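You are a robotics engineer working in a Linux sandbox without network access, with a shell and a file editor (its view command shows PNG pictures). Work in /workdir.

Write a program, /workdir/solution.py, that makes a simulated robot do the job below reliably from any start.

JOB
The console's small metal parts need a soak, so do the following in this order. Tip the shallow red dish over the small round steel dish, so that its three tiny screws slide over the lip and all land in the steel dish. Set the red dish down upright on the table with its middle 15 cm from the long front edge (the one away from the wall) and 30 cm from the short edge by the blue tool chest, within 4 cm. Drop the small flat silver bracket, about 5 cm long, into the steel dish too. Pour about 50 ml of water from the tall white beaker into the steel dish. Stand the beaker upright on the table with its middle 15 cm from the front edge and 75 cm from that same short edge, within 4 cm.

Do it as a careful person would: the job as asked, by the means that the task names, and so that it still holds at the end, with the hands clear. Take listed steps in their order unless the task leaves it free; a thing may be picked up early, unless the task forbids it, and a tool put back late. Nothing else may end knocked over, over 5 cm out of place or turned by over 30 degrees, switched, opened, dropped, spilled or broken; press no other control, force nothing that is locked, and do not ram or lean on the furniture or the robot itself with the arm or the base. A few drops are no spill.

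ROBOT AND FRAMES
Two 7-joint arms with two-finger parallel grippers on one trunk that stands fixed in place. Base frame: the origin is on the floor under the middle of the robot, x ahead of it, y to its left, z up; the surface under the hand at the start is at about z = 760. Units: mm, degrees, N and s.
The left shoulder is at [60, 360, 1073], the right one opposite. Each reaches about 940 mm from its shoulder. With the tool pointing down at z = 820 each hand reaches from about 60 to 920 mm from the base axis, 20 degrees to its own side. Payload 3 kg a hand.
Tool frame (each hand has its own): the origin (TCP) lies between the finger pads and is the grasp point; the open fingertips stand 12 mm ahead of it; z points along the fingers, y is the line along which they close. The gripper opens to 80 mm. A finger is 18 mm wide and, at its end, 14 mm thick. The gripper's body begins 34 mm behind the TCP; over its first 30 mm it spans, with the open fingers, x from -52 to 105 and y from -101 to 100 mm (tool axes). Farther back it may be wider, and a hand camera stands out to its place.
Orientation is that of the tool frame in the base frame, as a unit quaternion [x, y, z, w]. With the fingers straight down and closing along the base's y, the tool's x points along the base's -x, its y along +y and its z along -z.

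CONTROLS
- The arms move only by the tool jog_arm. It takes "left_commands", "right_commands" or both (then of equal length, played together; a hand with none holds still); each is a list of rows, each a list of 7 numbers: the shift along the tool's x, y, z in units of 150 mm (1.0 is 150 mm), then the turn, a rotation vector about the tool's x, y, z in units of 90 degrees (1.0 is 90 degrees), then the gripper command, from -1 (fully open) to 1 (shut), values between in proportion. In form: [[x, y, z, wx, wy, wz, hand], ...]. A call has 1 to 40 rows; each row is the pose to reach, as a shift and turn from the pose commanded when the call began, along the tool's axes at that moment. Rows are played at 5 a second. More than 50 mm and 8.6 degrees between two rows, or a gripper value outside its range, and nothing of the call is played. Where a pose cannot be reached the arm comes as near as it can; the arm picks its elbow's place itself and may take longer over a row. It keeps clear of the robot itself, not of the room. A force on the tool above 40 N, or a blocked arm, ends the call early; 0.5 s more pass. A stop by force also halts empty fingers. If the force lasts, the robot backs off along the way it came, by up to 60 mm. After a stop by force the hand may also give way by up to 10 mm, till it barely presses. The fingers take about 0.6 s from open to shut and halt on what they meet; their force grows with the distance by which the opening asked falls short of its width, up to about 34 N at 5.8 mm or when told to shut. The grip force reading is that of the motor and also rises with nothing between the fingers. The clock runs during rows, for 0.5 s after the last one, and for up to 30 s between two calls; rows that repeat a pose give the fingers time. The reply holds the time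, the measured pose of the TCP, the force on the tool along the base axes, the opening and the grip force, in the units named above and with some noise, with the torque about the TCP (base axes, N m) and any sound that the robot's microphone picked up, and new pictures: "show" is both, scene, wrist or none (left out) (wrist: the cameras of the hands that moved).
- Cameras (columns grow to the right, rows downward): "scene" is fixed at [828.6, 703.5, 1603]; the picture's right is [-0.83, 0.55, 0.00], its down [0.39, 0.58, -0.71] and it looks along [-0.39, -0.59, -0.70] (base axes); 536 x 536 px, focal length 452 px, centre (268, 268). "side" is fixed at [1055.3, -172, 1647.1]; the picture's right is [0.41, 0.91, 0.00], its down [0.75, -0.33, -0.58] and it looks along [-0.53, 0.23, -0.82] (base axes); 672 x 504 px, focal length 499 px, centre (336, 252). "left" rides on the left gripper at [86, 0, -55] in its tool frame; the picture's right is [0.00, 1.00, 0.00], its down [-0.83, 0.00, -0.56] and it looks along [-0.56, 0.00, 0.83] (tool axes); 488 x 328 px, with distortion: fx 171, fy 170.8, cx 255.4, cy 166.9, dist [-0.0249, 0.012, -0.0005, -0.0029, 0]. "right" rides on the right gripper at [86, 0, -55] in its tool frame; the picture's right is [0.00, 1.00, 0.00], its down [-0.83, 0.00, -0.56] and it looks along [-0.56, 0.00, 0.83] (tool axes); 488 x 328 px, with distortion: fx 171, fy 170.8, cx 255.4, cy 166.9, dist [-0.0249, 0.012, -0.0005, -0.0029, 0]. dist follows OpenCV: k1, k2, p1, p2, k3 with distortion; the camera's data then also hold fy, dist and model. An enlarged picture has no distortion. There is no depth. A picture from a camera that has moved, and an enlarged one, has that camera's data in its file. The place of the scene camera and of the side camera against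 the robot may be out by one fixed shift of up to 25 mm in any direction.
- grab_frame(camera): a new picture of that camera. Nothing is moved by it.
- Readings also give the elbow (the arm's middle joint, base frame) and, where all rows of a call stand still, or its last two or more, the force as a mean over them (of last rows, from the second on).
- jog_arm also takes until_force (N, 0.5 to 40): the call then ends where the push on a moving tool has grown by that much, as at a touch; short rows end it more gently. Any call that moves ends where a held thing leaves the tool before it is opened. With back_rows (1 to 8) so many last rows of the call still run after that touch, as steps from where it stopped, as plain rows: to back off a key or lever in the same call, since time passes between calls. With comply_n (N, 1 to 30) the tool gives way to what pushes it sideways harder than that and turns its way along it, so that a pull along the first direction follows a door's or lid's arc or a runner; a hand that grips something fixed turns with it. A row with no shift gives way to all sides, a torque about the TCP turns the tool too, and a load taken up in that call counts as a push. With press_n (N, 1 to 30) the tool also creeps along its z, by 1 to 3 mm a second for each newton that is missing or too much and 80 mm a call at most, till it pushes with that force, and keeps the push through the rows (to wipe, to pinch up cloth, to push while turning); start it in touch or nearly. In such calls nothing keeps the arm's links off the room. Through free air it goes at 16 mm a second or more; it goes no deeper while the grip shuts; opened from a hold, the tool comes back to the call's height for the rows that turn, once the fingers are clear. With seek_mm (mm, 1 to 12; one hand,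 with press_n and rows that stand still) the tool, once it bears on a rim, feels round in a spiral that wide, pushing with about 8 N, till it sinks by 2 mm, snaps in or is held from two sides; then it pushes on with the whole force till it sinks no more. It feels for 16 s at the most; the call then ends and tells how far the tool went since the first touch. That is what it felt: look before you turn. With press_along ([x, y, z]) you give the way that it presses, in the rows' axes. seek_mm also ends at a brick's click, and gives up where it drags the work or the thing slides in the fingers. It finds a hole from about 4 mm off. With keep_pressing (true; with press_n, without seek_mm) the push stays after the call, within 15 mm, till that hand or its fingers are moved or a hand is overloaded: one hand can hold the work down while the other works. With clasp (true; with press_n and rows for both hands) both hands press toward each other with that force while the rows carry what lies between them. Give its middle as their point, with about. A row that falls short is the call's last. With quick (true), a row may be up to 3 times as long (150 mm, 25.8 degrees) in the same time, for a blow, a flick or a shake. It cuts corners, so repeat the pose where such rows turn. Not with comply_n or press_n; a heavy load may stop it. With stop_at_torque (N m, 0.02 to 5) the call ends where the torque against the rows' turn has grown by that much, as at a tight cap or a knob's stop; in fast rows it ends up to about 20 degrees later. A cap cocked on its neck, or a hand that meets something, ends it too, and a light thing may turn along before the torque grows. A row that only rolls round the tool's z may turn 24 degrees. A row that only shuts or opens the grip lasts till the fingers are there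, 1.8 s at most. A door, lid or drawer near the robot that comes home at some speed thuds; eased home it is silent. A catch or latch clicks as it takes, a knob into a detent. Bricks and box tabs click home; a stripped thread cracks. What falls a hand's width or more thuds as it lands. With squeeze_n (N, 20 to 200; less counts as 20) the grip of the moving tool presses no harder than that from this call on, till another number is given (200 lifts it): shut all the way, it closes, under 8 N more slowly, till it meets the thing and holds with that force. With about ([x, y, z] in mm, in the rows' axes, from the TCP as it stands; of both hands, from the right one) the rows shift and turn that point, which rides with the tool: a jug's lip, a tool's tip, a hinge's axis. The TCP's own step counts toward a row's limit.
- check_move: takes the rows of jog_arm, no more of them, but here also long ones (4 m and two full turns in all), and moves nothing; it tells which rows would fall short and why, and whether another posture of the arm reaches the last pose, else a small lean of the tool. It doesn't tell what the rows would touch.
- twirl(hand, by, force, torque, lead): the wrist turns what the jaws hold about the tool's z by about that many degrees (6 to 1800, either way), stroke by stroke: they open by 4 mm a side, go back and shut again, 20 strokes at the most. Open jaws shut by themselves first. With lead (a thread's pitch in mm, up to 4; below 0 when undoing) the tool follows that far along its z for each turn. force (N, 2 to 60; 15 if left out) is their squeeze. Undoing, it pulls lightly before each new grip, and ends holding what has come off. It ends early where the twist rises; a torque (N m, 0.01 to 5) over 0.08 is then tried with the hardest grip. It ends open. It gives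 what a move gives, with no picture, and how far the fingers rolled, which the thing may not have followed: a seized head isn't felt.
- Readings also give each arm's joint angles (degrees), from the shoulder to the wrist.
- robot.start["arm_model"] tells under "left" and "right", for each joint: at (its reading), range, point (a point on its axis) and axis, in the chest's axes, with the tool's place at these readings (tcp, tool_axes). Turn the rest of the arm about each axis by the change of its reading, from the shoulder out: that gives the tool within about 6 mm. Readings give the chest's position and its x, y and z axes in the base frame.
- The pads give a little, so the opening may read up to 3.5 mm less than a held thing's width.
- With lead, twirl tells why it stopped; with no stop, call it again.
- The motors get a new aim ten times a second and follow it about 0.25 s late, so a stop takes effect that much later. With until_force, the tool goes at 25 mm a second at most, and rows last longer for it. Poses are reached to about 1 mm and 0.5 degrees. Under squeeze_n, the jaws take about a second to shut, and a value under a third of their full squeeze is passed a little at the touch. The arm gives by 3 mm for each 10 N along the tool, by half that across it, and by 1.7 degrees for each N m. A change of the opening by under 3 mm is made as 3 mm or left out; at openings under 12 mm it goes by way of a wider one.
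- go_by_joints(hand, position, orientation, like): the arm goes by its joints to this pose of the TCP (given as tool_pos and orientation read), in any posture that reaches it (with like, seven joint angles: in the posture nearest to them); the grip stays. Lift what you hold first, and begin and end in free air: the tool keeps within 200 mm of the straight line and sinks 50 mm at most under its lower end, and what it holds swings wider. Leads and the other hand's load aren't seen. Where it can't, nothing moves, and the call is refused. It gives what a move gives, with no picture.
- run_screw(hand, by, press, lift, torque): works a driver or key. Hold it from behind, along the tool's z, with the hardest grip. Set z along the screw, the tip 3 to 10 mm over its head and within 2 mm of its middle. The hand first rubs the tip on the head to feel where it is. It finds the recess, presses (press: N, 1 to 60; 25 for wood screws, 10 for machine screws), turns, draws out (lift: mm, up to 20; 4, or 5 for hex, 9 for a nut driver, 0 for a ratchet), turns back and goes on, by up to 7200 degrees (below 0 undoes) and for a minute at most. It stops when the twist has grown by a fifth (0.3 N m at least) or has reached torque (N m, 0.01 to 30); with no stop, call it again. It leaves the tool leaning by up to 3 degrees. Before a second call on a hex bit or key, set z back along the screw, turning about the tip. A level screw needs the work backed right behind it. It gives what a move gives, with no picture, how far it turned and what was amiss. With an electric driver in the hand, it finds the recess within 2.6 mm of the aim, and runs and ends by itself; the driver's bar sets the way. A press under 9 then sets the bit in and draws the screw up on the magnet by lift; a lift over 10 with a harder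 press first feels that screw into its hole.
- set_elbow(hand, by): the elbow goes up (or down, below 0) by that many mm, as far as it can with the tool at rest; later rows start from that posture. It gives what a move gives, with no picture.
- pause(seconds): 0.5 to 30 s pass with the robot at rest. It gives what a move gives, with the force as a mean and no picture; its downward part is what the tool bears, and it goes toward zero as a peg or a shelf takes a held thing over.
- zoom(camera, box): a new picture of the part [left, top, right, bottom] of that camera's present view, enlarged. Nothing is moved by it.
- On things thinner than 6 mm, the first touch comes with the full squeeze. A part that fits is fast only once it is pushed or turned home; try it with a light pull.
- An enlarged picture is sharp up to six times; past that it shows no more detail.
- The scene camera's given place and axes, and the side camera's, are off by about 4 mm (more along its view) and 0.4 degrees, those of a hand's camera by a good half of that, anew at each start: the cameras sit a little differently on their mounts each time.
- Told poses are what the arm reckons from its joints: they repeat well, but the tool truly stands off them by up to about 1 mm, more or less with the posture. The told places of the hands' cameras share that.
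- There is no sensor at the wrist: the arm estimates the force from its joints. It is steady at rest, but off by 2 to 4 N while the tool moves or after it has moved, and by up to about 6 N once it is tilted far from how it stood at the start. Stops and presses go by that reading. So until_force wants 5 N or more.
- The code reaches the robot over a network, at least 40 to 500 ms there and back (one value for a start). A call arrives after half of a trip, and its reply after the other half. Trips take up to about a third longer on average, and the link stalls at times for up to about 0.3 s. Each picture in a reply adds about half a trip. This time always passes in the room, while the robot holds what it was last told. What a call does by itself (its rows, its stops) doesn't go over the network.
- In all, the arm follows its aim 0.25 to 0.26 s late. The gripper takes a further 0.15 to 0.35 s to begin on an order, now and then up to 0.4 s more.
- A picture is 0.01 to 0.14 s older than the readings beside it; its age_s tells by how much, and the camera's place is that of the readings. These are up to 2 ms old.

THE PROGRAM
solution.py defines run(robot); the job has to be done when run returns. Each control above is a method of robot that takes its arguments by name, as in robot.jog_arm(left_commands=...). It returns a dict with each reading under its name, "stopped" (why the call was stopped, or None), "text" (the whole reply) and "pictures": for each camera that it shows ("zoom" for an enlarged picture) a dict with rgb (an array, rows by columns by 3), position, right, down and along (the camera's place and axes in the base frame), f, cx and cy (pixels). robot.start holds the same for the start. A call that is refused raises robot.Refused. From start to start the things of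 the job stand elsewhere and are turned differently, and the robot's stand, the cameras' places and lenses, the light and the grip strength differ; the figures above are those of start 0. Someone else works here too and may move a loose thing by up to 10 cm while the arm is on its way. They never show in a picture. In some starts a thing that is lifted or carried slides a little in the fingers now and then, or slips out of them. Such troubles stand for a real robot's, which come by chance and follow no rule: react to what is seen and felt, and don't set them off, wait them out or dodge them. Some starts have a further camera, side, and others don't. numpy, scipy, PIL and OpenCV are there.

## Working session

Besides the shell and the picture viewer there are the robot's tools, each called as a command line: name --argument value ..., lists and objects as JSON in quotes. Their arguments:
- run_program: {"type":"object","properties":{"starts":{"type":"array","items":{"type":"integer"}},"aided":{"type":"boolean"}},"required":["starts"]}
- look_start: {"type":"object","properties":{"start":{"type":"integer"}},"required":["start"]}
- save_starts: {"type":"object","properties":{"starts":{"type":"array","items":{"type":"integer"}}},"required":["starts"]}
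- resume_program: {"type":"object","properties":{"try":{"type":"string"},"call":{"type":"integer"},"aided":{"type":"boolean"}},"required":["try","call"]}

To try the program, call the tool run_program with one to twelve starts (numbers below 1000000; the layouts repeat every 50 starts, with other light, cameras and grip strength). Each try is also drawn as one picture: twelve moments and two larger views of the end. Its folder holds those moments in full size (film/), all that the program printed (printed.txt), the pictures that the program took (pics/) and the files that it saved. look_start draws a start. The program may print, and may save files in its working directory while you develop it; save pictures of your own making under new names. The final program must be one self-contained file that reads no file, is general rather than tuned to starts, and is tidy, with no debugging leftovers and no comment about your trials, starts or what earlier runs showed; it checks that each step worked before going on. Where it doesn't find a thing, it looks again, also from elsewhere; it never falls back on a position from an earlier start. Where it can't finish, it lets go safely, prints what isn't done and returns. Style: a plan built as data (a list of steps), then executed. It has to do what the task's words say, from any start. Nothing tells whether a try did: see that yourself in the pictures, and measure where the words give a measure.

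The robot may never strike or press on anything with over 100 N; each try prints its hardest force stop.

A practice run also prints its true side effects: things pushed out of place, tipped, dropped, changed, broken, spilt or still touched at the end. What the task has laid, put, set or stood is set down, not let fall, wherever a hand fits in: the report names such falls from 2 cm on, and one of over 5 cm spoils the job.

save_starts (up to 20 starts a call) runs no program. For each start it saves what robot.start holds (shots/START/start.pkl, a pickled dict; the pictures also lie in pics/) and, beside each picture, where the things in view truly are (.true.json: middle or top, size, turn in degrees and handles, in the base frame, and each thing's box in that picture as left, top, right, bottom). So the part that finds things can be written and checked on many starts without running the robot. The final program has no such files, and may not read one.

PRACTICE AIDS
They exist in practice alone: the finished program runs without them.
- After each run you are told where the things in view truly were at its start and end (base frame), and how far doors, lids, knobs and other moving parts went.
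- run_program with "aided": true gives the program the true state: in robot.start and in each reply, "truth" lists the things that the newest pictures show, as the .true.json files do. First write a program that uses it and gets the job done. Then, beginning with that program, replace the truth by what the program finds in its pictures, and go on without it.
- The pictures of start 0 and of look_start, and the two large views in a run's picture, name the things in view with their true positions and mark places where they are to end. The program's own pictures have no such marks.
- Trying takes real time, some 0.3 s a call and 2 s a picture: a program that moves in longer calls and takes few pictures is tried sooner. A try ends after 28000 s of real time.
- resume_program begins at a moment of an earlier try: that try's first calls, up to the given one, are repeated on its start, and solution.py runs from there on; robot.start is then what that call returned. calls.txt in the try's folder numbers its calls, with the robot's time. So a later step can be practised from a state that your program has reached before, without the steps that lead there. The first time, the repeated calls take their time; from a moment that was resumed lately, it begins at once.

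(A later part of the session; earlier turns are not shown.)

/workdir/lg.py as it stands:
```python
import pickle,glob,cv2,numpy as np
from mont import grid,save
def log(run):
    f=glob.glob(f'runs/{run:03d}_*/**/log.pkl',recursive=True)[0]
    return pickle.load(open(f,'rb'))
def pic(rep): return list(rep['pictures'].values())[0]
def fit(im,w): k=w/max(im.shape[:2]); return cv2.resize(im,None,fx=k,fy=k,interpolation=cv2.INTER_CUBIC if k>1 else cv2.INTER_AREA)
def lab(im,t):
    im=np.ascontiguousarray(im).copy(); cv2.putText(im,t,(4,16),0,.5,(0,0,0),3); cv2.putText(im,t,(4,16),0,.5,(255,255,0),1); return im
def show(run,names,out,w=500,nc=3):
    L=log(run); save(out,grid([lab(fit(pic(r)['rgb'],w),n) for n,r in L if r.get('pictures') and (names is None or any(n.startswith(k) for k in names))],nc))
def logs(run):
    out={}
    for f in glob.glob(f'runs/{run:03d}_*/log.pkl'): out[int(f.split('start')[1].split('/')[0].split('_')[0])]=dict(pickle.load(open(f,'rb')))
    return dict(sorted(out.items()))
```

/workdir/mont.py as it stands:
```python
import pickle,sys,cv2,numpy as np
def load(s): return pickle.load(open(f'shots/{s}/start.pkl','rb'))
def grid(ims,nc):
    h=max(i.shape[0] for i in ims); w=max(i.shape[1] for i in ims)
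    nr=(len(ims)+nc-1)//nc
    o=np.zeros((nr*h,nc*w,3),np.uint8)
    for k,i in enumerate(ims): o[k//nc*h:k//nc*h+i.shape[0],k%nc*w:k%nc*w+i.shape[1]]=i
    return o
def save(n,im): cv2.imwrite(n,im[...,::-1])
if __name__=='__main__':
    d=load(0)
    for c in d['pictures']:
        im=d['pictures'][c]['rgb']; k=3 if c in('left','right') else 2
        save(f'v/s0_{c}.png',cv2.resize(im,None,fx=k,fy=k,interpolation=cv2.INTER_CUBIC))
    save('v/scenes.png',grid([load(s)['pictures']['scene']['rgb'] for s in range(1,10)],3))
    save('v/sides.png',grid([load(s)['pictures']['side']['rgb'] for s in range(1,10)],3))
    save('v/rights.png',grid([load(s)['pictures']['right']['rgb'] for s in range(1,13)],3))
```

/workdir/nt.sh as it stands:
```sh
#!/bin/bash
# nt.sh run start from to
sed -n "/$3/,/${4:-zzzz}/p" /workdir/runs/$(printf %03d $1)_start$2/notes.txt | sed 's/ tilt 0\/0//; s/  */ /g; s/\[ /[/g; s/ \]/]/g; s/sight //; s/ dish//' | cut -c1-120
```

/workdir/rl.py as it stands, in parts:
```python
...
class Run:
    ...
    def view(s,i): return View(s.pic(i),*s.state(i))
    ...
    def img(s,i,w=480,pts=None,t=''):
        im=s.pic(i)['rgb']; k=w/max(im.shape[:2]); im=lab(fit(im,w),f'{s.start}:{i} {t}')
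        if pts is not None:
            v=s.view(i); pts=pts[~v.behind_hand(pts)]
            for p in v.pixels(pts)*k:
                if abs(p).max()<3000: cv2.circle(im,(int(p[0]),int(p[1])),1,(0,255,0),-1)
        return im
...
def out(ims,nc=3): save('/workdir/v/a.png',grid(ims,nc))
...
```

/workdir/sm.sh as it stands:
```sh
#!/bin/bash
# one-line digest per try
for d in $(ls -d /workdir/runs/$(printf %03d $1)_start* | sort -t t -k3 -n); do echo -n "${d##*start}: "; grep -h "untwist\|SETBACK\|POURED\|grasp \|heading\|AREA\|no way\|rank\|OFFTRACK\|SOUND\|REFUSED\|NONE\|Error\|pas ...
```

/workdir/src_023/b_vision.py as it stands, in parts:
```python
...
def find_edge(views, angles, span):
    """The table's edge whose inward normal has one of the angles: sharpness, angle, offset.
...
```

run_program --starts '[50,51,52,53,54,55,57,58,59,60,85,86]' --aided true

```text
start 50: the program ran to its end; ended at 338 s after 231 calls; force stops 0; side effects: none; picture: runs/027_start50/film.png
truly, at the start (base frame, mm): screw dish middle [790.0, -140.0, 770.0], turned -90.0 degrees; steel rinse dish middle [513.0, 9.0, 778.0], turned -165.0 degrees; work table middle [830.0, 300.0, 383.0], turned -90.0 degrees; drive bracket middle [640.0, 10.0, 765.0], turned -82.0 degrees; water beaker middle [449.0, 449.0, 825.0], turned -136.0 degrees; alcohol bottle cap middle [624.0, 222.0, 924.0], turned -89.0 degrees; flux bottle nozzle cap middle [630.0, 284.0, 857.0], turned -90.0 degrees; isopropyl alcohol bottle middle [624.0, 222.0, 844.0], turned -89.0 degrees; flux bottle middle [630.0, 284.0, 803.0], turned -90.0 degrees; soldering station power key middle [740.0, -222.0, 846.0], slid to -0.0 (shut 0.0, open 2.0); console front cover middle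 [680.0, 201.0, 785.0], turned -90.0 degrees; soldering iron lead middle [630.0, -256.0, 769.0]; temperature dial middle [782.0, -274.0, 853.0], turned to -120.0 degrees (shut -120.0, open 120.0)
truly, at the end (base frame, mm): screw dish middle [468.0, -268.0, 770.0], turned -92.0 degrees; steel rinse dish middle [513.0, 9.0, 778.0], turned -165.0 degrees; work table middle [830.0, 300.0, 383.0], turned -90.0 degrees; drive bracket middle [512.0, 9.0, 769.0], turned -90.0 degrees; water beaker middle [469.0, 185.0, 825.0], turned -135.0 degrees; alcohol bottle cap middle [624.0, 222.0, 924.0], turned -89.0 degrees; flux bottle nozzle cap middle [630.0, 284.0, 857.0], turned -90.0 degrees; flux bottle middle [630.0, 284.0, 803.0], turned -90.0 degrees; isopropyl alcohol bottle middle [624.0, 222.0, 844.0], turned -89.0 degrees; brass wool middle [720.0, -460.0, 782.0], slid to -0.0 (shut 0.0, open 12.0)
truly, parts that move: soldering station power key slides from 0 (shut) to 2 (open) mm: -0 at the start, -0 to -0 on the way, -0 at the end; temperature dial turns from -120 (shut) to 120 (open) degrees: -120 at the start, -120 to -120 on the way, -120 at the end; cooling fan rotor turns from 0 (shut) to 360 (open) degrees: -0 at the start, -0 to -0 on the way, -0 at the end; resistor box lid turns from 0 (shut) to 105 (open) degrees: -0 at the start, -0 to -0 on the way, -0 at the end; brass wool slides from 0 (shut) to 12 (open) mm: -0 at the start, -0 to -0 on the way, -0 at the end; fume extractor key slides from 0 (shut) to 2 (open) mm: -0 at the start, -0 to -0 on the way, -0 at the end; near box latch turns from 0 (shut) to 90 (open) degrees: -0 at the start, -0 to -0 on the way, -0 at the end

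start 51: the program ran to its end; ended at 290 s after 231 calls; force stops 0; side effects: none; picture: runs/027_start51/film.png
truly, at the start (base frame, mm): screw dish middle [740.0, -140.0, 770.0], turned -90.0 degrees; steel rinse dish middle [416.0, -113.0, 778.0], turned -66.0 degrees; work table middle [780.0, 300.0, 383.0], turned -90.0 degrees; drive bracket middle [537.0, 66.0, 765.0], turned -129.0 degrees; water beaker middle [371.0, 91.0, 825.0], turned 7.0 degrees; alcohol bottle cap middle [574.0, 222.0, 924.0], turned -89.0 degrees; temperature dial middle [732.0, -274.0, 853.0], turned to -120.0 degrees (shut -120.0, open 120.0); soldering station power key middle [690.0, -222.0, 846.0], slid to -0.0 (shut 0.0, open 2.0); soldering iron middle [707.0, -365.0, 800.0], turned 0.0 degrees; soldering station middle [720.0, -250.0, 802.0], turned -90.0 degrees; soldering iron lead middle [580.0, -256.0, 769.0]; soldering iron stand middle [700.0, -365.0, 783.0], turned -90.0 degrees; flux bottle nozzle cap middle [580.0, 284.0, 857.0], turned -90.0 degrees; isopropyl alcohol bottle middle [574.0, 222.0, 844.0], turned -89.0 degrees; brass wool middle [670.0, -460.0, 782.0], slid to -0.0 (shut 0.0, open 12.0); brass wool tip cleaner middle [670.0, -460.0, 774.0], turned -90.0 degrees
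truly, at the end (base frame, mm): screw dish middle [420.0, -272.0, 770.0], turned -48.0 degrees; steel rinse dish middle [416.0, -113.0, 778.0], turned -66.0 degrees; work table middle [780.0, 300.0, 383.0], turned -90.0 degrees; drive bracket middle [430.0, -109.0, 769.0], turned -145.0 degrees; water beaker middle [419.0, 180.0, 825.0], turned 6.0 degrees; alcohol bottle cap middle [574.0, 222.0, 924.0], turned -89.0 degrees; flux bottle nozzle cap middle [580.0, 284.0, 857.0], turned -90.0 degrees; flux bottle middle [580.0, 284.0, 803.0], turned -90.0 degrees; brass wool middle [670.0, -460.0, 782.0], slid to -0.0 (shut 0.0, open 12.0); isopropyl alcohol bottle middle [574.0, 222.0, 844.0], turned -89.0 degrees; brass wool tip cleaner middle [670.0, -460.0, 774.0], turned -90.0 degrees; soldering iron middle [707.0, -365.0, 800.0], turned 0.0 degrees; resistor bundle middle [657.0, 393.0, 765.0], turned -88.0 degrees
truly, parts that move: temperature dial turns from -120 (shut) to 120 (open) degrees: -120 at the start, -120 to -120 on the way, -120 at the end; soldering station power key slides from 0 (shut) to 2 (open) mm: -0 at the start, -0 to -0 on the way, -0 at the end; brass wool slides from 0 (shut) to 12 (open) mm: -0 at the start, -0 to -0 on the way, -0 at the end; cooling fan rotor turns from 0 (shut) to 360 (open) degrees: -0 at the start, -0 to -0 on the way, -0 at the end; resistor box lid turns from 0 (shut) to 105 (open) degrees: -0 at the start, -0 to -0 on the way, -0 at the end; fume extractor key slides from 0 (shut) to 2 (open) mm: -0 at the start, -0 to -0 on the way, -0 at the end

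start 52: the program ran to its end; ended at 312 s after 231 calls; force stops 0; side effects: none; picture: runs/027_start52/film.png
truly, at the start (base frame, mm): screw dish middle [740.0, -140.0, 770.0], turned -90.0 degrees; steel rinse dish middle [439.0, -37.0, 778.0], turned -45.0 degrees; work table middle [780.0, 300.0, 383.0], turned -90.0 degrees; drive bracket middle [631.0, -8.0, 765.0], turned -34.0 degrees; water beaker middle [369.0, 123.0, 825.0], turned -83.0 degrees; alcohol bottle cap middle [574.0, 222.0, 924.0], turned -88.0 degrees; soldering station power key middle [690.0, -222.0, 846.0], slid to -0.0 (shut 0.0, open 2.0); temperature dial middle [732.0, -274.0, 853.0], turned to -120.0 degrees (shut -120.0, open 120.0); isopropyl alcohol bottle middle [574.0, 222.0, 844.0], turned -88.0 degrees; flux bottle nozzle cap middle [580.0, 284.0, 857.0], turned -90.0 degrees; soldering station middle [720.0, -250.0, 802.0], turned -90.0 degrees; soldering iron middle [707.0, -365.0, 800.0], turned 0.0 degrees; soldering iron lead middle [580.0, -256.0, 769.0]; flux bottle middle [580.0, 284.0, 803.0], turned -90.0 degrees; console front cover middle [630.0, 201.0, 785.0], turned -90.0 degrees; soldering iron stand middle [700.0, -365.0, 783.0], turned -90.0 degrees
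truly, at the end (base frame, mm): screw dish middle [422.0, -269.0, 770.0], turned -87.0 degrees; steel rinse dish middle [439.0, -37.0, 778.0], turned -45.0 degrees; work table middle [780.0, 300.0, 383.0], turned -90.0 degrees; drive bracket middle [439.0, -37.0, 769.0], turned -45.0 degrees; water beaker middle [421.0, 183.0, 825.0], turned -95.0 degrees; alcohol bottle cap middle [574.0, 222.0, 924.0], turned -88.0 degrees; flux bottle nozzle cap middle [580.0, 284.0, 857.0], turned -90.0 degrees; flux bottle middle [580.0, 284.0, 803.0], turned -90.0 degrees; brass wool middle [670.0, -460.0, 782.0], slid to -0.0 (shut 0.0, open 12.0); isopropyl alcohol bottle middle [574.0, 222.0, 844.0], turned -88.0 degrees; brass wool tip cleaner middle [670.0, -460.0, 774.0], turned -90.0 degrees; soldering iron middle [707.0, -365.0, 800.0], turned 0.0 degrees; resistor bundle middle [656.0, 393.0, 765.0], turned -88.0 degrees
truly, parts that move: soldering station power key slides from 0 (shut) to 2 (open) mm: -0 at the start, -0 to -0 on the way, -0 at the end; temperature dial turns from -120 (shut) to 120 (open) degrees: -120 at the start, -120 to -120 on the way, -120 at the end; cooling fan rotor turns from 0 (shut) to 360 (open) degrees: -0 at the start, -0 to -0 on the way, -0 at the end; brass wool slides from 0 (shut) to 12 (open) mm: -0 at the start, -0 to -0 on the way, -0 at the end; resistor box lid turns from 0 (shut) to 105 (open) degrees: -0 at the start, -0 to -0 on the way, -0 at the end; fume extractor key slides from 0 (shut) to 2 (open) mm: -0 at the start, -0 to -0 on the way, -0 at the end

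start 53: the program ran to its end; ended at 292 s after 237 calls; force stops 0; side effects: none; picture: runs/027_start53/film.png
truly, at the start (base frame, mm): screw dish middle [790.0, -190.0, 770.0], turned -90.0 degrees; steel rinse dish middle [498.0, -122.0, 778.0], turned 6.0 degrees; work table middle [830.0, 250.0, 383.0], turned -90.0 degrees; drive bracket middle [603.0, 24.0, 765.0], turned -162.0 degrees; water beaker middle [430.0, 433.0, 825.0], turned 66.0 degrees; alcohol bottle cap middle [624.0, 172.0, 924.0], turned -88.0 degrees; flux bottle nozzle cap middle [630.0, 234.0, 857.0], turned -90.0 degrees; isopropyl alcohol bottle middle [624.0, 172.0, 844.0], turned -88.0 degrees; flux bottle middle [630.0, 234.0, 803.0], turned -90.0 degrees; console front cover middle [680.0, 151.0, 785.0], turned -90.0 degrees; soldering station power key middle [740.0, -272.0, 846.0], slid to -0.0 (shut 0.0, open 2.0); soldering iron lead middle [630.0, -306.0, 769.0]; cooling fan rotor middle [775.0, 113.0, 813.0], turned to -0.0 degrees (shut 0.0, open 360.0); temperature dial middle [782.0, -324.0, 853.0], turned to -120.0 degrees (shut -120.0, open 120.0); yellow jumper wire middle [818.0, 277.0, 835.0]; red jumper wire middle [821.0, 267.0, 829.0]
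truly, at the end (base frame, mm): screw dish middle [469.0, -319.0, 770.0], turned -93.0 degrees; steel rinse dish middle [498.0, -122.0, 778.0], turned 6.0 degrees; work table middle [830.0, 250.0, 383.0], turned -90.0 degrees; drive bracket middle [508.0, -119.0, 769.0], turned -164.0 degrees; water beaker middle [469.0, 135.0, 825.0], turned 68.0 degrees; alcohol bottle cap middle [624.0, 172.0, 924.0], turned -88.0 degrees; flux bottle nozzle cap middle [630.0, 234.0, 857.0], turned -90.0 degrees; soldering iron lead middle [630.0, -306.0, 769.0]; brass wool middle [720.0, -510.0, 782.0], slid to -0.0 (shut 0.0, open 12.0)
truly, parts that move: soldering station power key slides from 0 (shut) to 2 (open) mm: -0 at the start, -0 to -0 on the way, -0 at the end; cooling fan rotor turns from 0 (shut) to 360 (open) degrees: -0 at the start, -0 to -0 on the way, -0 at the end; temperature dial turns from -120 (shut) to 120 (open) degrees: -120 at the start, -120 to -120 on the way, -120 at the end; near box latch turns from 0 (shut) to 90 (open) degrees: -0 at the start, -0 to -0 on the way, -0 at the end; resistor box lid turns from 0 (shut) to 105 (open) degrees: -0 at the start, -0 to -0 on the way, -0 at the end; far box latch turns from 0 (shut) to 90 (open) degrees: -0 at the start, -0 to -0 on the way, -0 at the end; brass wool slides from 0 (shut) to 12 (open) mm: -0 at the start, -0 to -0 on the way, -0 at the end; fume extractor key slides from 0 (shut) to 2 (open) mm: -0 at the start, -0 to -0 on the way, -0 at the end

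start 54: the program ran to its end; ended at 347 s after 257 calls; force stops 0; side effects: none; picture: runs/027_start54/film.png
truly, at the start (base frame, mm): screw dish middle [740.0, -190.0, 770.0], turned -90.0 degrees; steel rinse dish middle [392.0, -146.0, 778.0], turned -146.0 degrees; work table middle [780.0, 250.0, 383.0], turned -90.0 degrees; drive bracket middle [608.0, -58.0, 765.0], turned 51.0 degrees; water beaker middle [396.0, 420.0, 825.0], turned 25.0 degrees; alcohol bottle cap middle [574.0, 172.0, 924.0], turned -89.0 degrees; soldering station power key middle [690.0, -272.0, 846.0], slid to -0.0 (shut 0.0, open 2.0); temperature dial middle [732.0, -324.0, 853.0], turned to -120.0 degrees (shut -120.0, open 120.0); flux bottle nozzle cap middle [580.0, 234.0, 857.0], turned -90.0 degrees; isopropyl alcohol bottle middle [574.0, 172.0, 844.0], turned -89.0 degrees; soldering station middle [720.0, -300.0, 802.0], turned -90.0 degrees; soldering iron lead middle [580.0, -306.0, 769.0]; soldering iron middle [707.0, -415.0, 800.0], turned 0.0 degrees; cooling fan rotor middle [725.0, 113.0, 813.0], turned to -0.0 degrees (shut 0.0, open 360.0); yellow jumper wire middle [768.0, 277.0, 835.0]; red jumper wire middle [772.0, 266.0, 829.0]
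truly, at the end (base frame, mm): screw dish middle [415.0, -323.0, 770.0], turned -126.0 degrees; steel rinse dish middle [391.0, -155.0, 778.0], turned -139.0 degrees; work table middle [780.0, 250.0, 383.0], turned -90.0 degrees; drive bracket middle [383.0, -154.0, 769.0], turned 96.0 degrees; water beaker middle [418.0, 134.0, 825.0], turned 26.0 degrees; alcohol bottle cap middle [574.0, 172.0, 924.0], turned -89.0 degrees; flux bottle nozzle cap middle [580.0, 234.0, 857.0], turned -90.0 degrees; brass wool middle [670.0, -510.0, 782.0], slid to -0.0 (shut 0.0, open 12.0); soldering iron middle [707.0, -415.0, 800.0], turned 0.0 degrees; brass wool tip cleaner middle [670.0, -510.0, 774.0], turned -90.0 degrees; soldering iron lead middle [580.0, -306.0, 769.0]; temperature dial middle [732.0, -324.0, 853.0], turned to -120.0 degrees (shut -120.0, open 120.0); soldering station power key middle [690.0, -272.0, 846.0], slid to -0.0 (shut 0.0, open 2.0); near box latch middle [674.0, 391.0, 778.0], turned to -0.0 degrees (shut 0.0, open 90.0); flux bottle middle [580.0, 234.0, 803.0], turned -90.0 degrees; resistor bundle middle [657.0, 343.0, 765.0], turned -88.0 degrees
truly, parts that move: soldering station power key slides from 0 (shut) to 2 (open) mm: -0 at the start, -0 to -0 on the way, -0 at the end; temperature dial turns from -120 (shut) to 120 (open) degrees: -120 at the start, -120 to -120 on the way, -120 at the end; cooling fan rotor turns from 0 (shut) to 360 (open) degrees: -0 at the start, -0 to -0 on the way, -0 at the end; brass wool slides from 0 (shut) to 12 (open) mm: -0 at the start, -0 to -0 on the way, -0 at the end; near box latch turns from 0 (shut) to 90 (open) degrees: -0 at the start, -0 to -0 on the way, -0 at the end; resistor box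 lid turns from 0 (shut) to 105 (open) degrees: -0 at the start, -0 to -0 on the way, -0 at the end; far box latch turns from 0 (shut) to 90 (open) degrees: -0 at the start, -0 to -0 on the way, -0 at the end; fume extractor key slides from 0 (shut) to 2 (open) mm: -0 at the start, -0 to -0 on the way, -0 at the end
Could not drop the bracket into the steel dish yet: the bracket is no longer at its place

start 55: the program ran to its end; ended at 272 s after 231 calls; force stops 0; side effects: none; picture: runs/027_start55/film.png
truly, at the start (base frame, mm): screw dish middle [740.0, -140.0, 770.0], turned -90.0 degrees; steel rinse dish middle [407.0, -46.0, 778.0], turned -42.0 degrees; work table middle [780.0, 300.0, 383.0], turned -90.0 degrees; drive bracket middle [587.0, -22.0, 765.0], turned -77.0 degrees; water beaker middle [415.0, 198.0, 825.0], turned 151.0 degrees; soldering station power key middle [690.0, -222.0, 846.0], slid to -0.0 (shut 0.0, open 2.0); temperature dial middle [732.0, -274.0, 853.0], turned to -120.0 degrees (shut -120.0, open 120.0); alcohol bottle cap middle [574.0, 222.0, 924.0], turned -89.0 degrees; soldering station middle [720.0, -250.0, 802.0], turned -90.0 degrees; soldering iron lead middle [580.0, -256.0, 769.0]; soldering iron middle [707.0, -365.0, 800.0], turned 0.0 degrees; soldering iron stand middle [700.0, -365.0, 783.0], turned -90.0 degrees; flux bottle nozzle cap middle [580.0, 284.0, 857.0], turned -90.0 degrees; brass wool middle [670.0, -460.0, 782.0], slid to -0.0 (shut 0.0, open 12.0); isopropyl alcohol bottle middle [574.0, 222.0, 844.0], turned -89.0 degrees; practice board middle [655.0, -95.0, 770.0], turned -90.0 degrees
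truly, at the end (base frame, mm): screw dish middle [417.0, -271.0, 770.0], turned -75.0 degrees; steel rinse dish middle [407.0, -46.0, 778.0], turned -42.0 degrees; work table middle [780.0, 300.0, 383.0], turned -90.0 degrees; drive bracket middle [410.0, -48.0, 772.0], turned -72.0 degrees; water beaker middle [418.0, 183.0, 825.0], turned 139.0 degrees; alcohol bottle cap middle [574.0, 222.0, 924.0], turned -89.0 degrees; flux bottle nozzle cap middle [580.0, 284.0, 857.0], turned -90.0 degrees; flux bottle middle [580.0, 284.0, 803.0], turned -90.0 degrees; brass wool middle [670.0, -460.0, 782.0], slid to -0.0 (shut 0.0, open 12.0); isopropyl alcohol bottle middle [574.0, 222.0, 844.0], turned -89.0 degrees; brass wool tip cleaner middle [670.0, -460.0, 774.0], turned -90.0 degrees; soldering iron middle [707.0, -365.0, 800.0], turned 0.0 degrees
truly, parts that move: soldering station power key slides from 0 (shut) to 2 (open) mm: -0 at the start, -0 to -0 on the way, -0 at the end; temperature dial turns from -120 (shut) to 120 (open) degrees: -120 at the start, -120 to -120 on the way, -120 at the end; brass wool slides from 0 (shut) to 12 (open) mm: -0 at the start, -0 to -0 on the way, -0 at the end; cooling fan rotor turns from 0 (shut) to 360 (open) degrees: -0 at the start, -0 to -0 on the way, -0 at the end; resistor box lid turns from 0 (shut) to 105 (open) degrees: -0 at the start, -0 to -0 on the way, -0 at the end; fume extractor key slides from 0 (shut) to 2 (open) mm: -0 at the start, -0 to -0 on the way, -0 at the end

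start 57: the program ran to its end; ended at 288 s after 231 calls; force stops 0; side effects: none; picture: runs/027_start57/film.png
truly, at the start (base frame, mm): screw dish middle [740.0, -90.0, 770.0], turned -90.0 degrees; steel rinse dish middle [445.0, 53.0, 778.0], turned -121.0 degrees; work table middle [780.0, 350.0, 383.0], turned -90.0 degrees; drive bracket middle [586.0, 31.0, 765.0], turned -89.0 degrees; water beaker middle [449.0, 514.0, 825.0], turned 143.0 degrees; alcohol bottle cap middle [574.0, 272.0, 924.0], turned -88.0 degrees; soldering station power key middle [690.0, -172.0, 846.0], slid to -0.0 (shut 0.0, open 2.0); temperature dial middle [732.0, -224.0, 853.0], turned to -120.0 degrees (shut -120.0, open 120.0); soldering station middle [720.0, -200.0, 802.0], turned -90.0 degrees; soldering iron middle [707.0, -315.0, 800.0], turned 0.0 degrees; flux bottle nozzle cap middle [580.0, 334.0, 857.0], turned -90.0 degrees; soldering iron lead middle [580.0, -206.0, 769.0]; isopropyl alcohol bottle middle [574.0, 272.0, 844.0], turned -88.0 degrees; soldering iron stand middle [700.0, -315.0, 783.0], turned -90.0 degrees; practice board middle [655.0, -45.0, 770.0], turned -90.0 degrees; flux bottle middle [580.0, 334.0, 803.0], turned -90.0 degrees
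truly, at the end (base frame, mm): screw dish middle [420.0, -221.0, 770.0], turned -94.0 degrees; steel rinse dish middle [445.0, 53.0, 778.0], turned -121.0 degrees; work table middle [780.0, 350.0, 383.0], turned -90.0 degrees; drive bracket middle [446.0, 49.0, 769.0], turned -88.0 degrees; water beaker middle [421.0, 231.0, 825.0], turned 127.0 degrees; alcohol bottle cap middle [574.0, 272.0, 924.0], turned -88.0 degrees; flux bottle nozzle cap middle [580.0, 334.0, 857.0], turned -90.0 degrees; flux bottle middle [580.0, 334.0, 803.0], turned -90.0 degrees; isopropyl alcohol bottle middle [574.0, 272.0, 844.0], turned -88.0 degrees; near box latch middle [673.0, 491.0, 778.0], turned to -0.0 degrees (shut 0.0, open 90.0); brass wool middle [670.0, -410.0, 782.0], slid to -0.0 (shut 0.0, open 12.0); resistor bundle middle [656.0, 443.0, 765.0], turned -88.0 degrees; brass wool tip cleaner middle [670.0, -410.0, 774.0], turned -90.0 degrees; resistor box lid middle [718.0, 435.0, 791.0], turned to -0.0 degrees (shut 0.0, open 105.0); programmer board middle [761.0, 455.0, 814.0], turned 82.0 degrees; soldering iron middle [707.0, -315.0, 800.0], turned 0.0 degrees
truly, parts that move: soldering station power key slides from 0 (shut) to 2 (open) mm: -0 at the start, -0 to -0 on the way, -0 at the end; temperature dial turns from -120 (shut) to 120 (open) degrees: -120 at the start, -120 to -120 on the way, -120 at the end; cooling fan rotor turns from 0 (shut) to 360 (open) degrees: -0 at the start, -0 to -0 on the way, -0 at the end; brass wool slides from 0 (shut) to 12 (open) mm: -0 at the start, -0 to -0 on the way, -0 at the end; resistor box lid turns from 0 (shut) to 105 (open) degrees: -0 at the start, -0 to -0 on the way, -0 at the end; near box latch turns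 from 0 (shut) to 90 (open) degrees: -0 at the start, -0 to -0 on the way, -0 at the end; fume extractor key slides from 0 (shut) to 2 (open) mm: -0 at the start, -0 to -0 on the way, -0 at the end

start 58: the program ran to its end; ended at 283 s after 231 calls; force stops 0; side effects: none; picture: runs/027_start58/film.png
truly, at the start (base frame, mm): screw dish middle [740.0, -90.0, 770.0], turned -90.0 degrees; steel rinse dish middle [448.0, -33.0, 778.0], turned -112.0 degrees; work table middle [780.0, 350.0, 383.0], turned -90.0 degrees; drive bracket middle [638.0, 92.0, 765.0], turned 9.0 degrees; water beaker middle [456.0, 430.0, 825.0], turned -92.0 degrees; alcohol bottle cap middle [574.0, 272.0, 924.0], turned -89.0 degrees; flux bottle nozzle cap middle [580.0, 334.0, 857.0], turned -90.0 degrees; isopropyl alcohol bottle middle [574.0, 272.0, 844.0], turned -89.0 degrees; flux bottle middle [580.0, 334.0, 803.0], turned -90.0 degrees; soldering station power key middle [690.0, -172.0, 846.0], slid to -0.0 (shut 0.0, open 2.0); yellow jumper wire middle [768.0, 377.0, 835.0]; console front cover middle [630.0, 251.0, 785.0], turned -90.0 degrees; red jumper wire middle [772.0, 366.0, 829.0]; black jumper wire middle [774.0, 373.0, 830.0]; green jumper wire middle [766.0, 363.0, 822.0]; brown jumper wire middle [778.0, 377.0, 828.0]
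truly, at the end (base frame, mm): screw dish middle [425.0, -220.0, 770.0], turned -97.0 degrees; steel rinse dish middle [448.0, -33.0, 778.0], turned -112.0 degrees; work table middle [780.0, 350.0, 383.0], turned -90.0 degrees; drive bracket middle [458.0, -34.0, 771.0], turned 51.0 degrees; water beaker middle [427.0, 233.0, 825.0], turned -116.0 degrees; alcohol bottle cap middle [574.0, 272.0, 924.0], turned -89.0 degrees; flux bottle nozzle cap middle [580.0, 334.0, 857.0], turned -90.0 degrees; flux bottle middle [580.0, 334.0, 803.0], turned -90.0 degrees; isopropyl alcohol bottle middle [574.0, 272.0, 844.0], turned -89.0 degrees; brass wool middle [670.0, -410.0, 782.0], slid to -0.0 (shut 0.0, open 12.0); brass wool tip cleaner middle [670.0, -410.0, 774.0], turned -90.0 degrees; resistor box lid middle [719.0, 435.0, 791.0], turned to -0.0 degrees (shut 0.0, open 105.0); programmer board middle [761.0, 455.0, 814.0], turned 82.0 degrees; soldering iron middle [707.0, -315.0, 800.0], turned 0.0 degrees
truly, parts that move: soldering station power key slides from 0 (shut) to 2 (open) mm: -0 at the start, -0 to -0 on the way, -0 at the end; brass wool slides from 0 (shut) to 12 (open) mm: -0 at the start, -0 to -0 on the way, -0 at the end; cooling fan rotor turns from 0 (shut) to 360 (open) degrees: -0 at the start, -0 to -0 on the way, -0 at the end; resistor box lid turns from 0 (shut) to 105 (open) degrees: -0 at the start, -0 to -0 on the way, -0 at the end; temperature dial turns from -120 (shut) to 120 (open) degrees: -120 at the start, -120 to -120 on the way, -120 at the end; fume extractor key slides from 0 (shut) to 2 (open) mm: -0 at the start, -0 to -0 on the way, -0 at the end; near box latch turns from 0 (shut) to 90 (open) degrees: -0 at the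 start, -0 to -0 on the way, -0 at the end

start 59: the program ran to its end; ended at 183 s after 148 calls; force stops 0; side effects: none; picture: runs/027_start59/film.png
truly, at the start (base frame, mm): screw dish middle [740.0, -190.0, 770.0], turned -90.0 degrees; steel rinse dish middle [387.0, -135.0, 778.0], turned -6.0 degrees; work table middle [780.0, 250.0, 383.0], turned -90.0 degrees; drive bracket middle [577.0, -21.0, 765.0], turned -160.0 degrees; water beaker middle [323.0, 273.0, 825.0], turned 168.0 degrees; alcohol bottle cap middle [574.0, 172.0, 924.0], turned -89.0 degrees; flux bottle nozzle cap middle [580.0, 234.0, 857.0], turned -90.0 degrees; isopropyl alcohol bottle middle [574.0, 172.0, 844.0], turned -89.0 degrees; flux bottle middle [580.0, 234.0, 803.0], turned -90.0 degrees; console front cover middle [630.0, 151.0, 785.0], turned -90.0 degrees; cooling fan rotor middle [725.0, 113.0, 813.0], turned to -0.0 degrees (shut 0.0, open 360.0); yellow jumper wire middle [768.0, 277.0, 835.0]; red jumper wire middle [772.0, 266.0, 829.0]; black jumper wire middle [774.0, 273.0, 830.0]; green jumper wire middle [766.0, 263.0, 822.0]; brown jumper wire middle [778.0, 277.0, 828.0]
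truly, at the end (base frame, mm): screw dish middle [740.0, -190.0, 770.0], turned -90.0 degrees; steel rinse dish middle [387.0, -135.0, 778.0], turned -6.0 degrees; work table middle [780.0, 250.0, 383.0], turned -90.0 degrees; drive bracket middle [577.0, -21.0, 765.0], turned -160.0 degrees; water beaker middle [323.0, 273.0, 825.0], turned 168.0 degrees; alcohol bottle cap middle [574.0, 172.0, 924.0], turned -89.0 degrees; flux bottle nozzle cap middle [580.0, 234.0, 857.0], turned -90.0 degrees; brass wool middle [670.0, -510.0, 782.0], slid to -0.0 (shut 0.0, open 12.0); soldering iron middle [707.0, -415.0, 800.0], turned 0.0 degrees; soldering iron lead middle [580.0, -306.0, 769.0]; brass wool tip cleaner middle [670.0, -510.0, 774.0], turned -90.0 degrees; temperature dial middle [732.0, -324.0, 853.0], turned to -120.0 degrees (shut -120.0, open 120.0); soldering station power key middle [690.0, -272.0, 846.0], slid to -0.0 (shut 0.0, open 2.0); flux bottle middle [580.0, 234.0, 803.0], turned -90.0 degrees
truly, parts that move: cooling fan rotor turns from 0 (shut) to 360 (open) degrees: -0 at the start, -0 to -0 on the way, -0 at the end; temperature dial turns from -120 (shut) to 120 (open) degrees: -120 at the start, -120 to -120 on the way, -120 at the end; soldering station power key slides from 0 (shut) to 2 (open) mm: -0 at the start, -0 to -0 on the way, -0 at the end; brass wool slides from 0 (shut) to 12 (open) mm: -0 at the start, -0 to -0 on the way, -0 at the end; resistor box lid turns from 0 (shut) to 105 (open) degrees: -0 at the start, -0 to -0 on the way, -0 at the end
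Could not look over the table yet: the table's edges are not to be seen
Could not look over the table yet: the table's edges are not to be seen
Could not look over the table yet: the table's edges are not to be seen
Could not look over the table yet: the table's edges are not to be seen
Could not look over the table yet: the table's edges are not to be seen
Could not look over the table yet: the table's edges are not to be seen
Could not look over the table yet: the table's edges are not to be seen
Could not look over the table yet: the table's edges are not to be seen
Not done: look over the table; tip the screws into the steel dish; set the red dish down; drop the bracket into the steel dish; pour 50 ml into the steel dish; stand the beaker on the table; see that the red dish is still in place; take the hands away.

start 60: the program ran to its end; ended at 294 s after 231 calls; force stops 0; side effects: none; picture: runs/027_start60/film.png
truly, at the start (base frame, mm): screw dish middle [790.0, -190.0, 770.0], turned -90.0 degrees; steel rinse dish middle [540.0, -52.0, 778.0], turned -32.0 degrees; work table middle [830.0, 250.0, 383.0], turned -90.0 degrees; drive bracket middle [650.0, -53.0, 765.0], turned -166.0 degrees; water beaker middle [381.0, 134.0, 825.0], turned 112.0 degrees; alcohol bottle cap middle [624.0, 172.0, 924.0], turned -88.0 degrees; flux bottle nozzle cap middle [630.0, 234.0, 857.0], turned -90.0 degrees; isopropyl alcohol bottle middle [624.0, 172.0, 844.0], turned -88.0 degrees; soldering station power key middle [740.0, -272.0, 846.0], slid to -0.0 (shut 0.0, open 2.0); flux bottle middle [630.0, 234.0, 803.0], turned -90.0 degrees; temperature dial middle [782.0, -324.0, 853.0], turned to -120.0 degrees (shut -120.0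, open 120.0); soldering iron lead middle [630.0, -306.0, 769.0]; console front cover middle [680.0, 151.0, 785.0], turned -90.0 degrees; soldering station middle [770.0, -300.0, 802.0], turned -90.0 degrees; practice board middle [705.0, -145.0, 770.0], turned -90.0 degrees; yellow jumper wire middle [818.0, 277.0, 835.0]
truly, at the end (base frame, mm): screw dish middle [475.0, -324.0, 770.0], turned -93.0 degrees; steel rinse dish middle [540.0, -52.0, 778.0], turned -32.0 degrees; work table middle [830.0, 250.0, 383.0], turned -90.0 degrees; drive bracket middle [553.0, -59.0, 771.0], turned -165.0 degrees; water beaker middle [471.0, 130.0, 825.0], turned 113.0 degrees; alcohol bottle cap middle [624.0, 172.0, 924.0], turned -88.0 degrees; flux bottle nozzle cap middle [630.0, 234.0, 857.0], turned -90.0 degrees; soldering iron lead middle [630.0, -306.0, 769.0]; brass wool middle [720.0, -510.0, 782.0], slid to -0.0 (shut 0.0, open 12.0)
truly, parts that move: soldering station power key slides from 0 (shut) to 2 (open) mm: -0 at the start, -0 to -0 on the way, -0 at the end; temperature dial turns from -120 (shut) to 120 (open) degrees: -120 at the start, -120 to -120 on the way, -120 at the end; cooling fan rotor turns from 0 (shut) to 360 (open) degrees: -0 at the start, -0 to -0 on the way, -0 at the end; resistor box lid turns from 0 (shut) to 105 (open) degrees: -0 at the start, -0 to -0 on the way, -0 at the end; brass wool slides from 0 (shut) to 12 (open) mm: -0 at the start, -0 to -0 on the way, -0 at the end; fume extractor key slides from 0 (shut) to 2 (open) mm: -0 at the start, -0 to -0 on the way, -0 at the end; extractor rotor turns from 0 (shut) to 360 (open) degrees: -0.3 at the start, -0.3 to -0.3 on the way, -0.3 at the end

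start 85: the program ran to its end; ended at 328 s after 250 calls; force stops 0; side effects: none; picture: runs/027_start85/film.png
truly, at the start (base frame, mm): screw dish middle [740.0, -140.0, 770.0], turned -90.0 degrees; steel rinse dish middle [540.0, -16.0, 778.0], turned 125.0 degrees; work table middle [780.0, 300.0, 383.0], turned -90.0 degrees; drive bracket middle [656.0, 15.0, 765.0], turned -16.0 degrees; water beaker middle [486.0, 383.0, 825.0], turned -96.0 degrees; alcohol bottle cap middle [574.0, 222.0, 924.0], turned -88.0 degrees; flux bottle nozzle cap middle [580.0, 284.0, 857.0], turned -90.0 degrees; isopropyl alcohol bottle middle [574.0, 222.0, 844.0], turned -88.0 degrees; soldering station power key middle [690.0, -222.0, 846.0], slid to -0.0 (shut 0.0, open 2.0); flux bottle middle [580.0, 284.0, 803.0], turned -90.0 degrees; temperature dial middle [732.0, -274.0, 853.0], turned to -120.0 degrees (shut -120.0, open 120.0); soldering iron lead middle [580.0, -256.0, 769.0]; console front cover middle [630.0, 201.0, 785.0], turned -90.0 degrees; soldering station middle [720.0, -250.0, 802.0], turned -90.0 degrees; practice board middle [655.0, -95.0, 770.0], turned -90.0 degrees; yellow jumper wire middle [768.0, 327.0, 835.0]
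truly, at the end (base frame, mm): screw dish middle [419.0, -268.0, 770.0], turned -78.0 degrees; steel rinse dish middle [540.0, -16.0, 778.0], turned 125.0 degrees; work table middle [780.0, 300.0, 383.0], turned -90.0 degrees; drive bracket middle [540.0, -16.0, 769.0], turned -11.0 degrees; water beaker middle [418.0, 184.0, 825.0], turned -95.0 degrees; alcohol bottle cap middle [574.0, 222.0, 924.0], turned -88.0 degrees; flux bottle nozzle cap middle [580.0, 284.0, 857.0], turned -90.0 degrees; flux bottle middle [580.0, 284.0, 803.0], turned -90.0 degrees; brass wool middle [670.0, -460.0, 782.0], slid to -0.0 (shut 0.0, open 12.0); isopropyl alcohol bottle middle [574.0, 222.0, 844.0], turned -88.0 degrees; brass wool tip cleaner middle [670.0, -460.0, 774.0], turned -90.0 degrees; soldering iron middle [707.0, -365.0, 800.0], turned 0.0 degrees; resistor bundle middle [656.0, 393.0, 765.0], turned -88.0 degrees
truly, parts that move: soldering station power key slides from 0 (shut) to 2 (open) mm: -0 at the start, -0 to -0 on the way, -0 at the end; temperature dial turns from -120 (shut) to 120 (open) degrees: -120 at the start, -120 to -120 on the way, -120 at the end; cooling fan rotor turns from 0 (shut) to 360 (open) degrees: -0 at the start, -0 to -0 on the way, -0 at the end; brass wool slides from 0 (shut) to 12 (open) mm: -0 at the start, -0 to -0 on the way, -0 at the end; resistor box lid turns from 0 (shut) to 105 (open) degrees: -0 at the start, -0 to -0 on the way, -0 at the end; fume extractor key slides from 0 (shut) to 2 (open) mm: -0 at the start, -0 to -0 on the way, -0 at the end; near box latch turns from 0 (shut) to 90 (open) degrees: -0 at the start, -0 to -0 on the way, -0 at the end
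Could not drop the bracket into the steel dish yet: the bracket is no longer at its place

start 86: the program ran to its end; ended at 365 s after 231 calls; force stops 0; side effects: none; picture: runs/027_start86/film.png
truly, at the start (base frame, mm): screw dish middle [790.0, -140.0, 770.0], turned -90.0 degrees; steel rinse dish middle [556.0, -66.0, 778.0], turned 53.0 degrees; work table middle [830.0, 300.0, 383.0], turned -90.0 degrees; drive bracket middle [674.0, 5.0, 765.0], turned -165.0 degrees; water beaker middle [554.0, 81.0, 825.0], turned 42.0 degrees; alcohol bottle cap middle [624.0, 222.0, 924.0], turned -88.0 degrees; flux bottle nozzle cap middle [630.0, 284.0, 857.0], turned -90.0 degrees; isopropyl alcohol bottle middle [624.0, 222.0, 844.0], turned -88.0 degrees; console front cover middle [680.0, 201.0, 785.0], turned -90.0 degrees; temperature dial middle [782.0, -274.0, 853.0], turned to -120.0 degrees (shut -120.0, open 120.0); soldering station power key middle [740.0, -222.0, 846.0], slid to -0.0 (shut 0.0, open 2.0); flux bottle middle [630.0, 284.0, 803.0], turned -90.0 degrees; cooling fan rotor middle [775.0, 163.0, 813.0], turned to -0.0 degrees (shut 0.0, open 360.0); soldering iron middle [757.0, -365.0, 800.0], turned 0.0 degrees; soldering iron lead middle [630.0, -256.0, 769.0]; brass wool middle [720.0, -460.0, 782.0], slid to -0.0 (shut 0.0, open 12.0)
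truly, at the end (base frame, mm): screw dish middle [472.0, -270.0, 770.0], turned -62.0 degrees; steel rinse dish middle [556.0, -66.0, 778.0], turned 53.0 degrees; work table middle [830.0, 300.0, 383.0], turned -90.0 degrees; drive bracket middle [556.0, -66.0, 769.0], turned -136.0 degrees; water beaker middle [469.0, 183.0, 825.0], turned 42.0 degrees; alcohol bottle cap middle [624.0, 222.0, 924.0], turned -88.0 degrees; flux bottle nozzle cap middle [630.0, 284.0, 857.0], turned -90.0 degrees; flux bottle middle [630.0, 284.0, 803.0], turned -90.0 degrees; isopropyl alcohol bottle middle [624.0, 222.0, 844.0], turned -88.0 degrees; brass wool middle [720.0, -460.0, 782.0], slid to -0.0 (shut 0.0, open 12.0)
truly, parts that move: temperature dial turns from -120 (shut) to 120 (open) degrees: -120 at the start, -120 to -120 on the way, -120 at the end; soldering station power key slides from 0 (shut) to 2 (open) mm: -0 at the start, -0 to -0 on the way, -0 at the end; cooling fan rotor turns from 0 (shut) to 360 (open) degrees: -0 at the start, -0 to -0 on the way, -0 at the end; brass wool slides from 0 (shut) to 12 (open) mm: -0 at the start, -0 to -0 on the way, -0 at the end; resistor box lid turns from 0 (shut) to 105 (open) degrees: -0 at the start, -0 to -0 on the way, -0 at the end; fume extractor key slides from 0 (shut) to 2 (open) mm: -0 at the start, -0 to -0 on the way, -0 at the end
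```

```bash
cd /workdir; ./sm.sh 27
```

```text
50: R277;gR 3 18 [15 -18 -0];h-75;R0;A244;A240;gR 19 62 [22 0 0];A1180;Ur;gL 186 30 [0 -1 0];h-90;.;POURED 49 360;
51: R275;gR 6 18 [0 -18 0];h-60;R0;A290;A293;gR 27 32 [36 0 -0];A1174;Ur;gL 102 30 [0 -1 0];h-90;.;POURED 47 313;
52: R258;gR 4 18 [-0 -18 0];h-75;R0;A234;A227;gR 10 62 [70 -0 -0];A1096;Ur;gL 98 30 [-0 -1 -0];h-105;.;POURED 50 391;
53: R314;gR 6 18 [30 -18 12];h-75;R0;A256;A283;gR 37 32 [18 0 -20];A1274;Ur; rank 1 17 6;gL 217 30 [0 -1 0];h-90;.;POURED 56 327;
54: R266;gR 5 18 [-0 -18 -0];h-75;R0;A252;A252;gR 19 32 [52 -0 -20];sight right bracket 0 NONE;sight left bracket 0 NONE;SB@148 bracket is no longer at its place;A268;sight right bracket 0 NONE;gR 29 62 [8 0 -20];Ur;A1059; rank 1 6 3;gL 201 30 [0 -1 0];h-90;.;POURED 49 325;
55: R308;gR 9 18 [15 -18 12];h-60;R0;A283;A268;gR 15 62 [13 -0 0];A1163;Ur;gL 75 30 [0 -1 0];h-105;.;POURED 49 349;
57: R274;gR 4 18 [15 -18 0];h-75;R0;A250;A230;gR 11 62 [-0 0 0];A1179;Ur;gL 160 30 [0 -1 -0];h-105;.;POURED 49 365;
58: R253;gR 4 18 [30 -18 0];h-60;R0;A206;A194;gR 14 62 [-94 -0 20];A912;Ur;gL 101 30 [0 -1 0];h-105;.;POURED 43 373;
59: SB@18 table's edges are not to be seen;SB@36 table's edges are not to be seen;SB@54 table's edges are not to be seen;SB@72 table's edges are not to be seen;SB@90 table's edges are not to be seen;SB@108 table's edges are not to be seen;SB@126 table's edges are not to be seen;SB@144 table's edges are not to be seen;
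60: R285;gR 3 18 [-0 -18 0];h-90;R0;A296;A301;gR 21 32 [14 0 0];A809;Ur;gL 120 30 [0 -1 0];h-90;.;POURED 45 332;
85: R302;gR 4 18 [-0 -18 -0];h-75;R0;A300;A295;gR 7 62 [74 -0 -0];sight right bracket 0 NONE;sight left bracket 0 NONE;SB@147 bracket is no longer at its place;A300;sight right bracket 0 NONE;gR 17 62 [74 0 -0];A1200;Ur;gL 86 30 [-0 -1 -0];h-90;.;POURED 51 320;
86: R272;gR 3 18 [15 -18 0];h-45;R0;A237;A250;gR 9 62 [-74 0 -0];A1223;Ur;gL 40 30 [15 -1 -0];h-75;.;POURED 49 329;
```

```bash
cd /workdir; cat t9.py; python - <<'E'
from rl import *
r=Run(27,59)
idx=[i for i in range(19) if r.log[i][0]=='grab_frame']
vs=[r.view(i) for i in idx]
fr=sorted(vs,key=lambda v:v.eye[1])
a=find_edge(fr[1::3],np.arange(-12,12.1,.25),(-450,500)); print(a)
print(find_edge(fr[:2],[a[1]+90],(-a[2]-280,-a[2]-30)))
ims=[r.img(i,400) for i in idx[1:3]+idx[4:5]]+[fit(np.uint8(np.dstack([v.layers['table']]*3)*255),400) for v in vs[1:3]+vs[4:5]]
out(ims,3)
E
./nt.sh 27 54 "== tip" "== pour" | grep "steel\|STOP\|route\|shut" | cut -c1-150
```

```text
from rl import *
from multiprocessing import Pool
def f(a):
    r=Run(*a); I=[i for i,(n,k,rep) in enumerate(r.log) if n=='grab_frame'][:6]
    V=[r.view(i) for i in I]; t=r.truth(50,'work table'); c=np.array(t['centre'][:2])-(520,870)
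    E=[]; fe=globals()['find_edge']; g=find_table.__globals__; o=g['find_edge']
    def w(*a): E.append(o(*a)); return E[-1]
    g['find_edge']=w; T=find_table(V); g['find_edge']=o
    return '%s %s %s'%(a[1],None if T is None else T[:2,3]-c,' '.join('%.2f/%.1f'%(e[0],e[1]) for e in E))
S={}
for d in sorted(glob.glob('runs/*/log.pkl')):
    n,s=int(d[5:8]),int(d.split('start')[1].split('/')[0])
    if n>=13 and n!=16 and n!=14: S[s]=n
print('\n'.join(Pool(4).map(f,[(n,s) for s,n in S.items()])))
(np.float64(0.6592785753658492), np.float64(0.25), np.float64(269.2598337873537))
(np.float64(0.06516612799061527), np.float64(90.25), np.float64(-123.16165328126375))
[76 96s] == tip the screws into the steel
[82 111s] right steel 0.99 0.04 [391.5 -145.3] err [-0.5 0.7 -0.5] 
[97 132s] STOP stopped in row 1 (right hand): the force on the tool changed by as much as was asked; the commanded pose 
[98 134s] shut 4.20 [736.5 -147.6 778.2] [-0.3, -0.4, 1.3] [25.4, 55.1, -6.0, 77.4, -14.8, 55.5, 31.0]
[101 135s] route [0, 9, 13, 17, 17, 19, 19, 19, 16, 16, 11, 0, 0, 12, 31, 31, 31, 31, 0, 0, 0]
[108 146s] right steel 0.86 0.21 [391.1 -143.9] err [-0.9 2.1 -0.5] 
[114 158s] route [0, 29, 32, 32, 32, 32, 32, 32, 32, 32, 32, 32, 20, 8, 0, 0]
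[117 165s] STOP stopped in row 3 (right hand): the force on the tool changed by as much as was asked; the commanded pose
[118 166s] STOP stopped in row 2 (right hand): the force on the tool changed by as much as was asked; the commanded pose
[128 175s] right steel 1.00 -0.31 [390.6 -153.4] err [-0.4 1.6 -0.5] 
[128 175s] AREA steel 252.16
[132 179s] == drop the bracket into the steel
[136 182s] right steel 1.00 -0.32 [390.6 -153.6] err [-0.4 1.4 -0.5] 
[136 182s] AREA steel 252.96
[154 207s] right steel 0.99 -0.02 [390.8 -154.] err [-0.2 1. -0.5] 
[154 207s] AREA steel 268.32
[169 230s] shut 43.30 [570.3 -1.7 775.5] [-0.6, -0.6, -0.8] [47.5, 38.5, -13.2, 119.7, -18.2, 5.8, 48.1]
[171 231s] route [-35, -35, -35, -35, -30, -29, -3, -3, -3, -5, -5, 0]
[174 236s] right steel 0.91 -1.45 [387. -152.2] err [-4. 2.8 -0.5] 
[185 258s] right steel 0.99 0.04 [390.8 -154.] err [-0.2 1. -0.5] 
[185 258s] AREA steel 1059.68
[185 258s] == pour 50 ml into the steel
```

View /workdir/v/a.png

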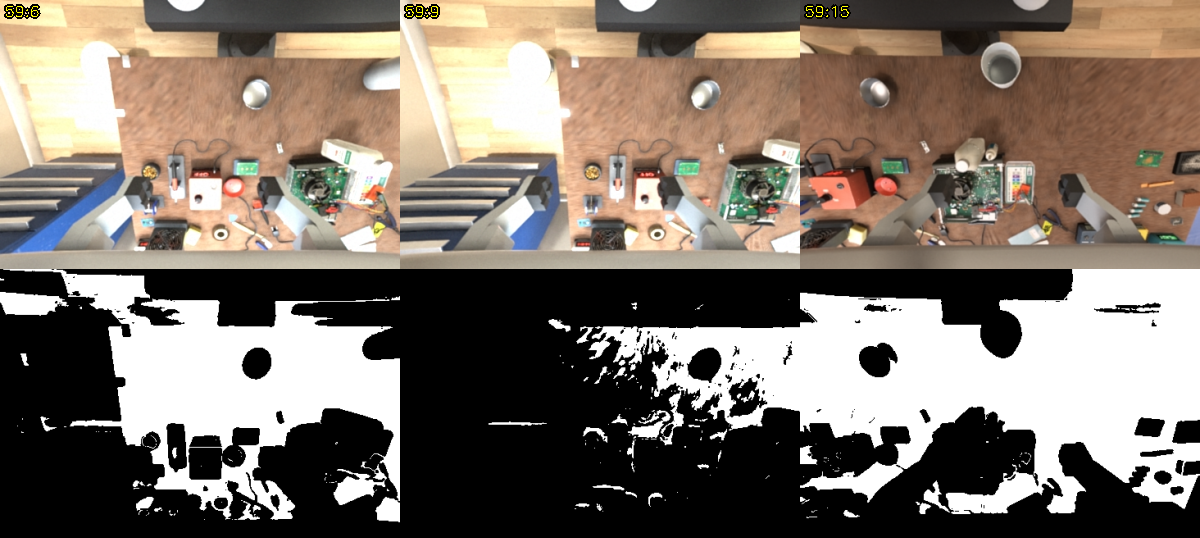

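```bash
cd /workdir; ls shots | sort -n | tr '\n' ' '; nproc; free -g | head -2; df -h . | tail -1
```

```text
0 1 2 3 4 5 6 7 8 9 10 11 12 13 14 15 16 17 18 19 20 21 22 23 24 25 26 27 28 29 30 31 32 33 34 35 36 37 38 39 2
               total        used        free      shared  buff/cache   available
Mem:               3           0           3           0           0           3
/dev/vda        252G  7.7G   74G  10% /
```

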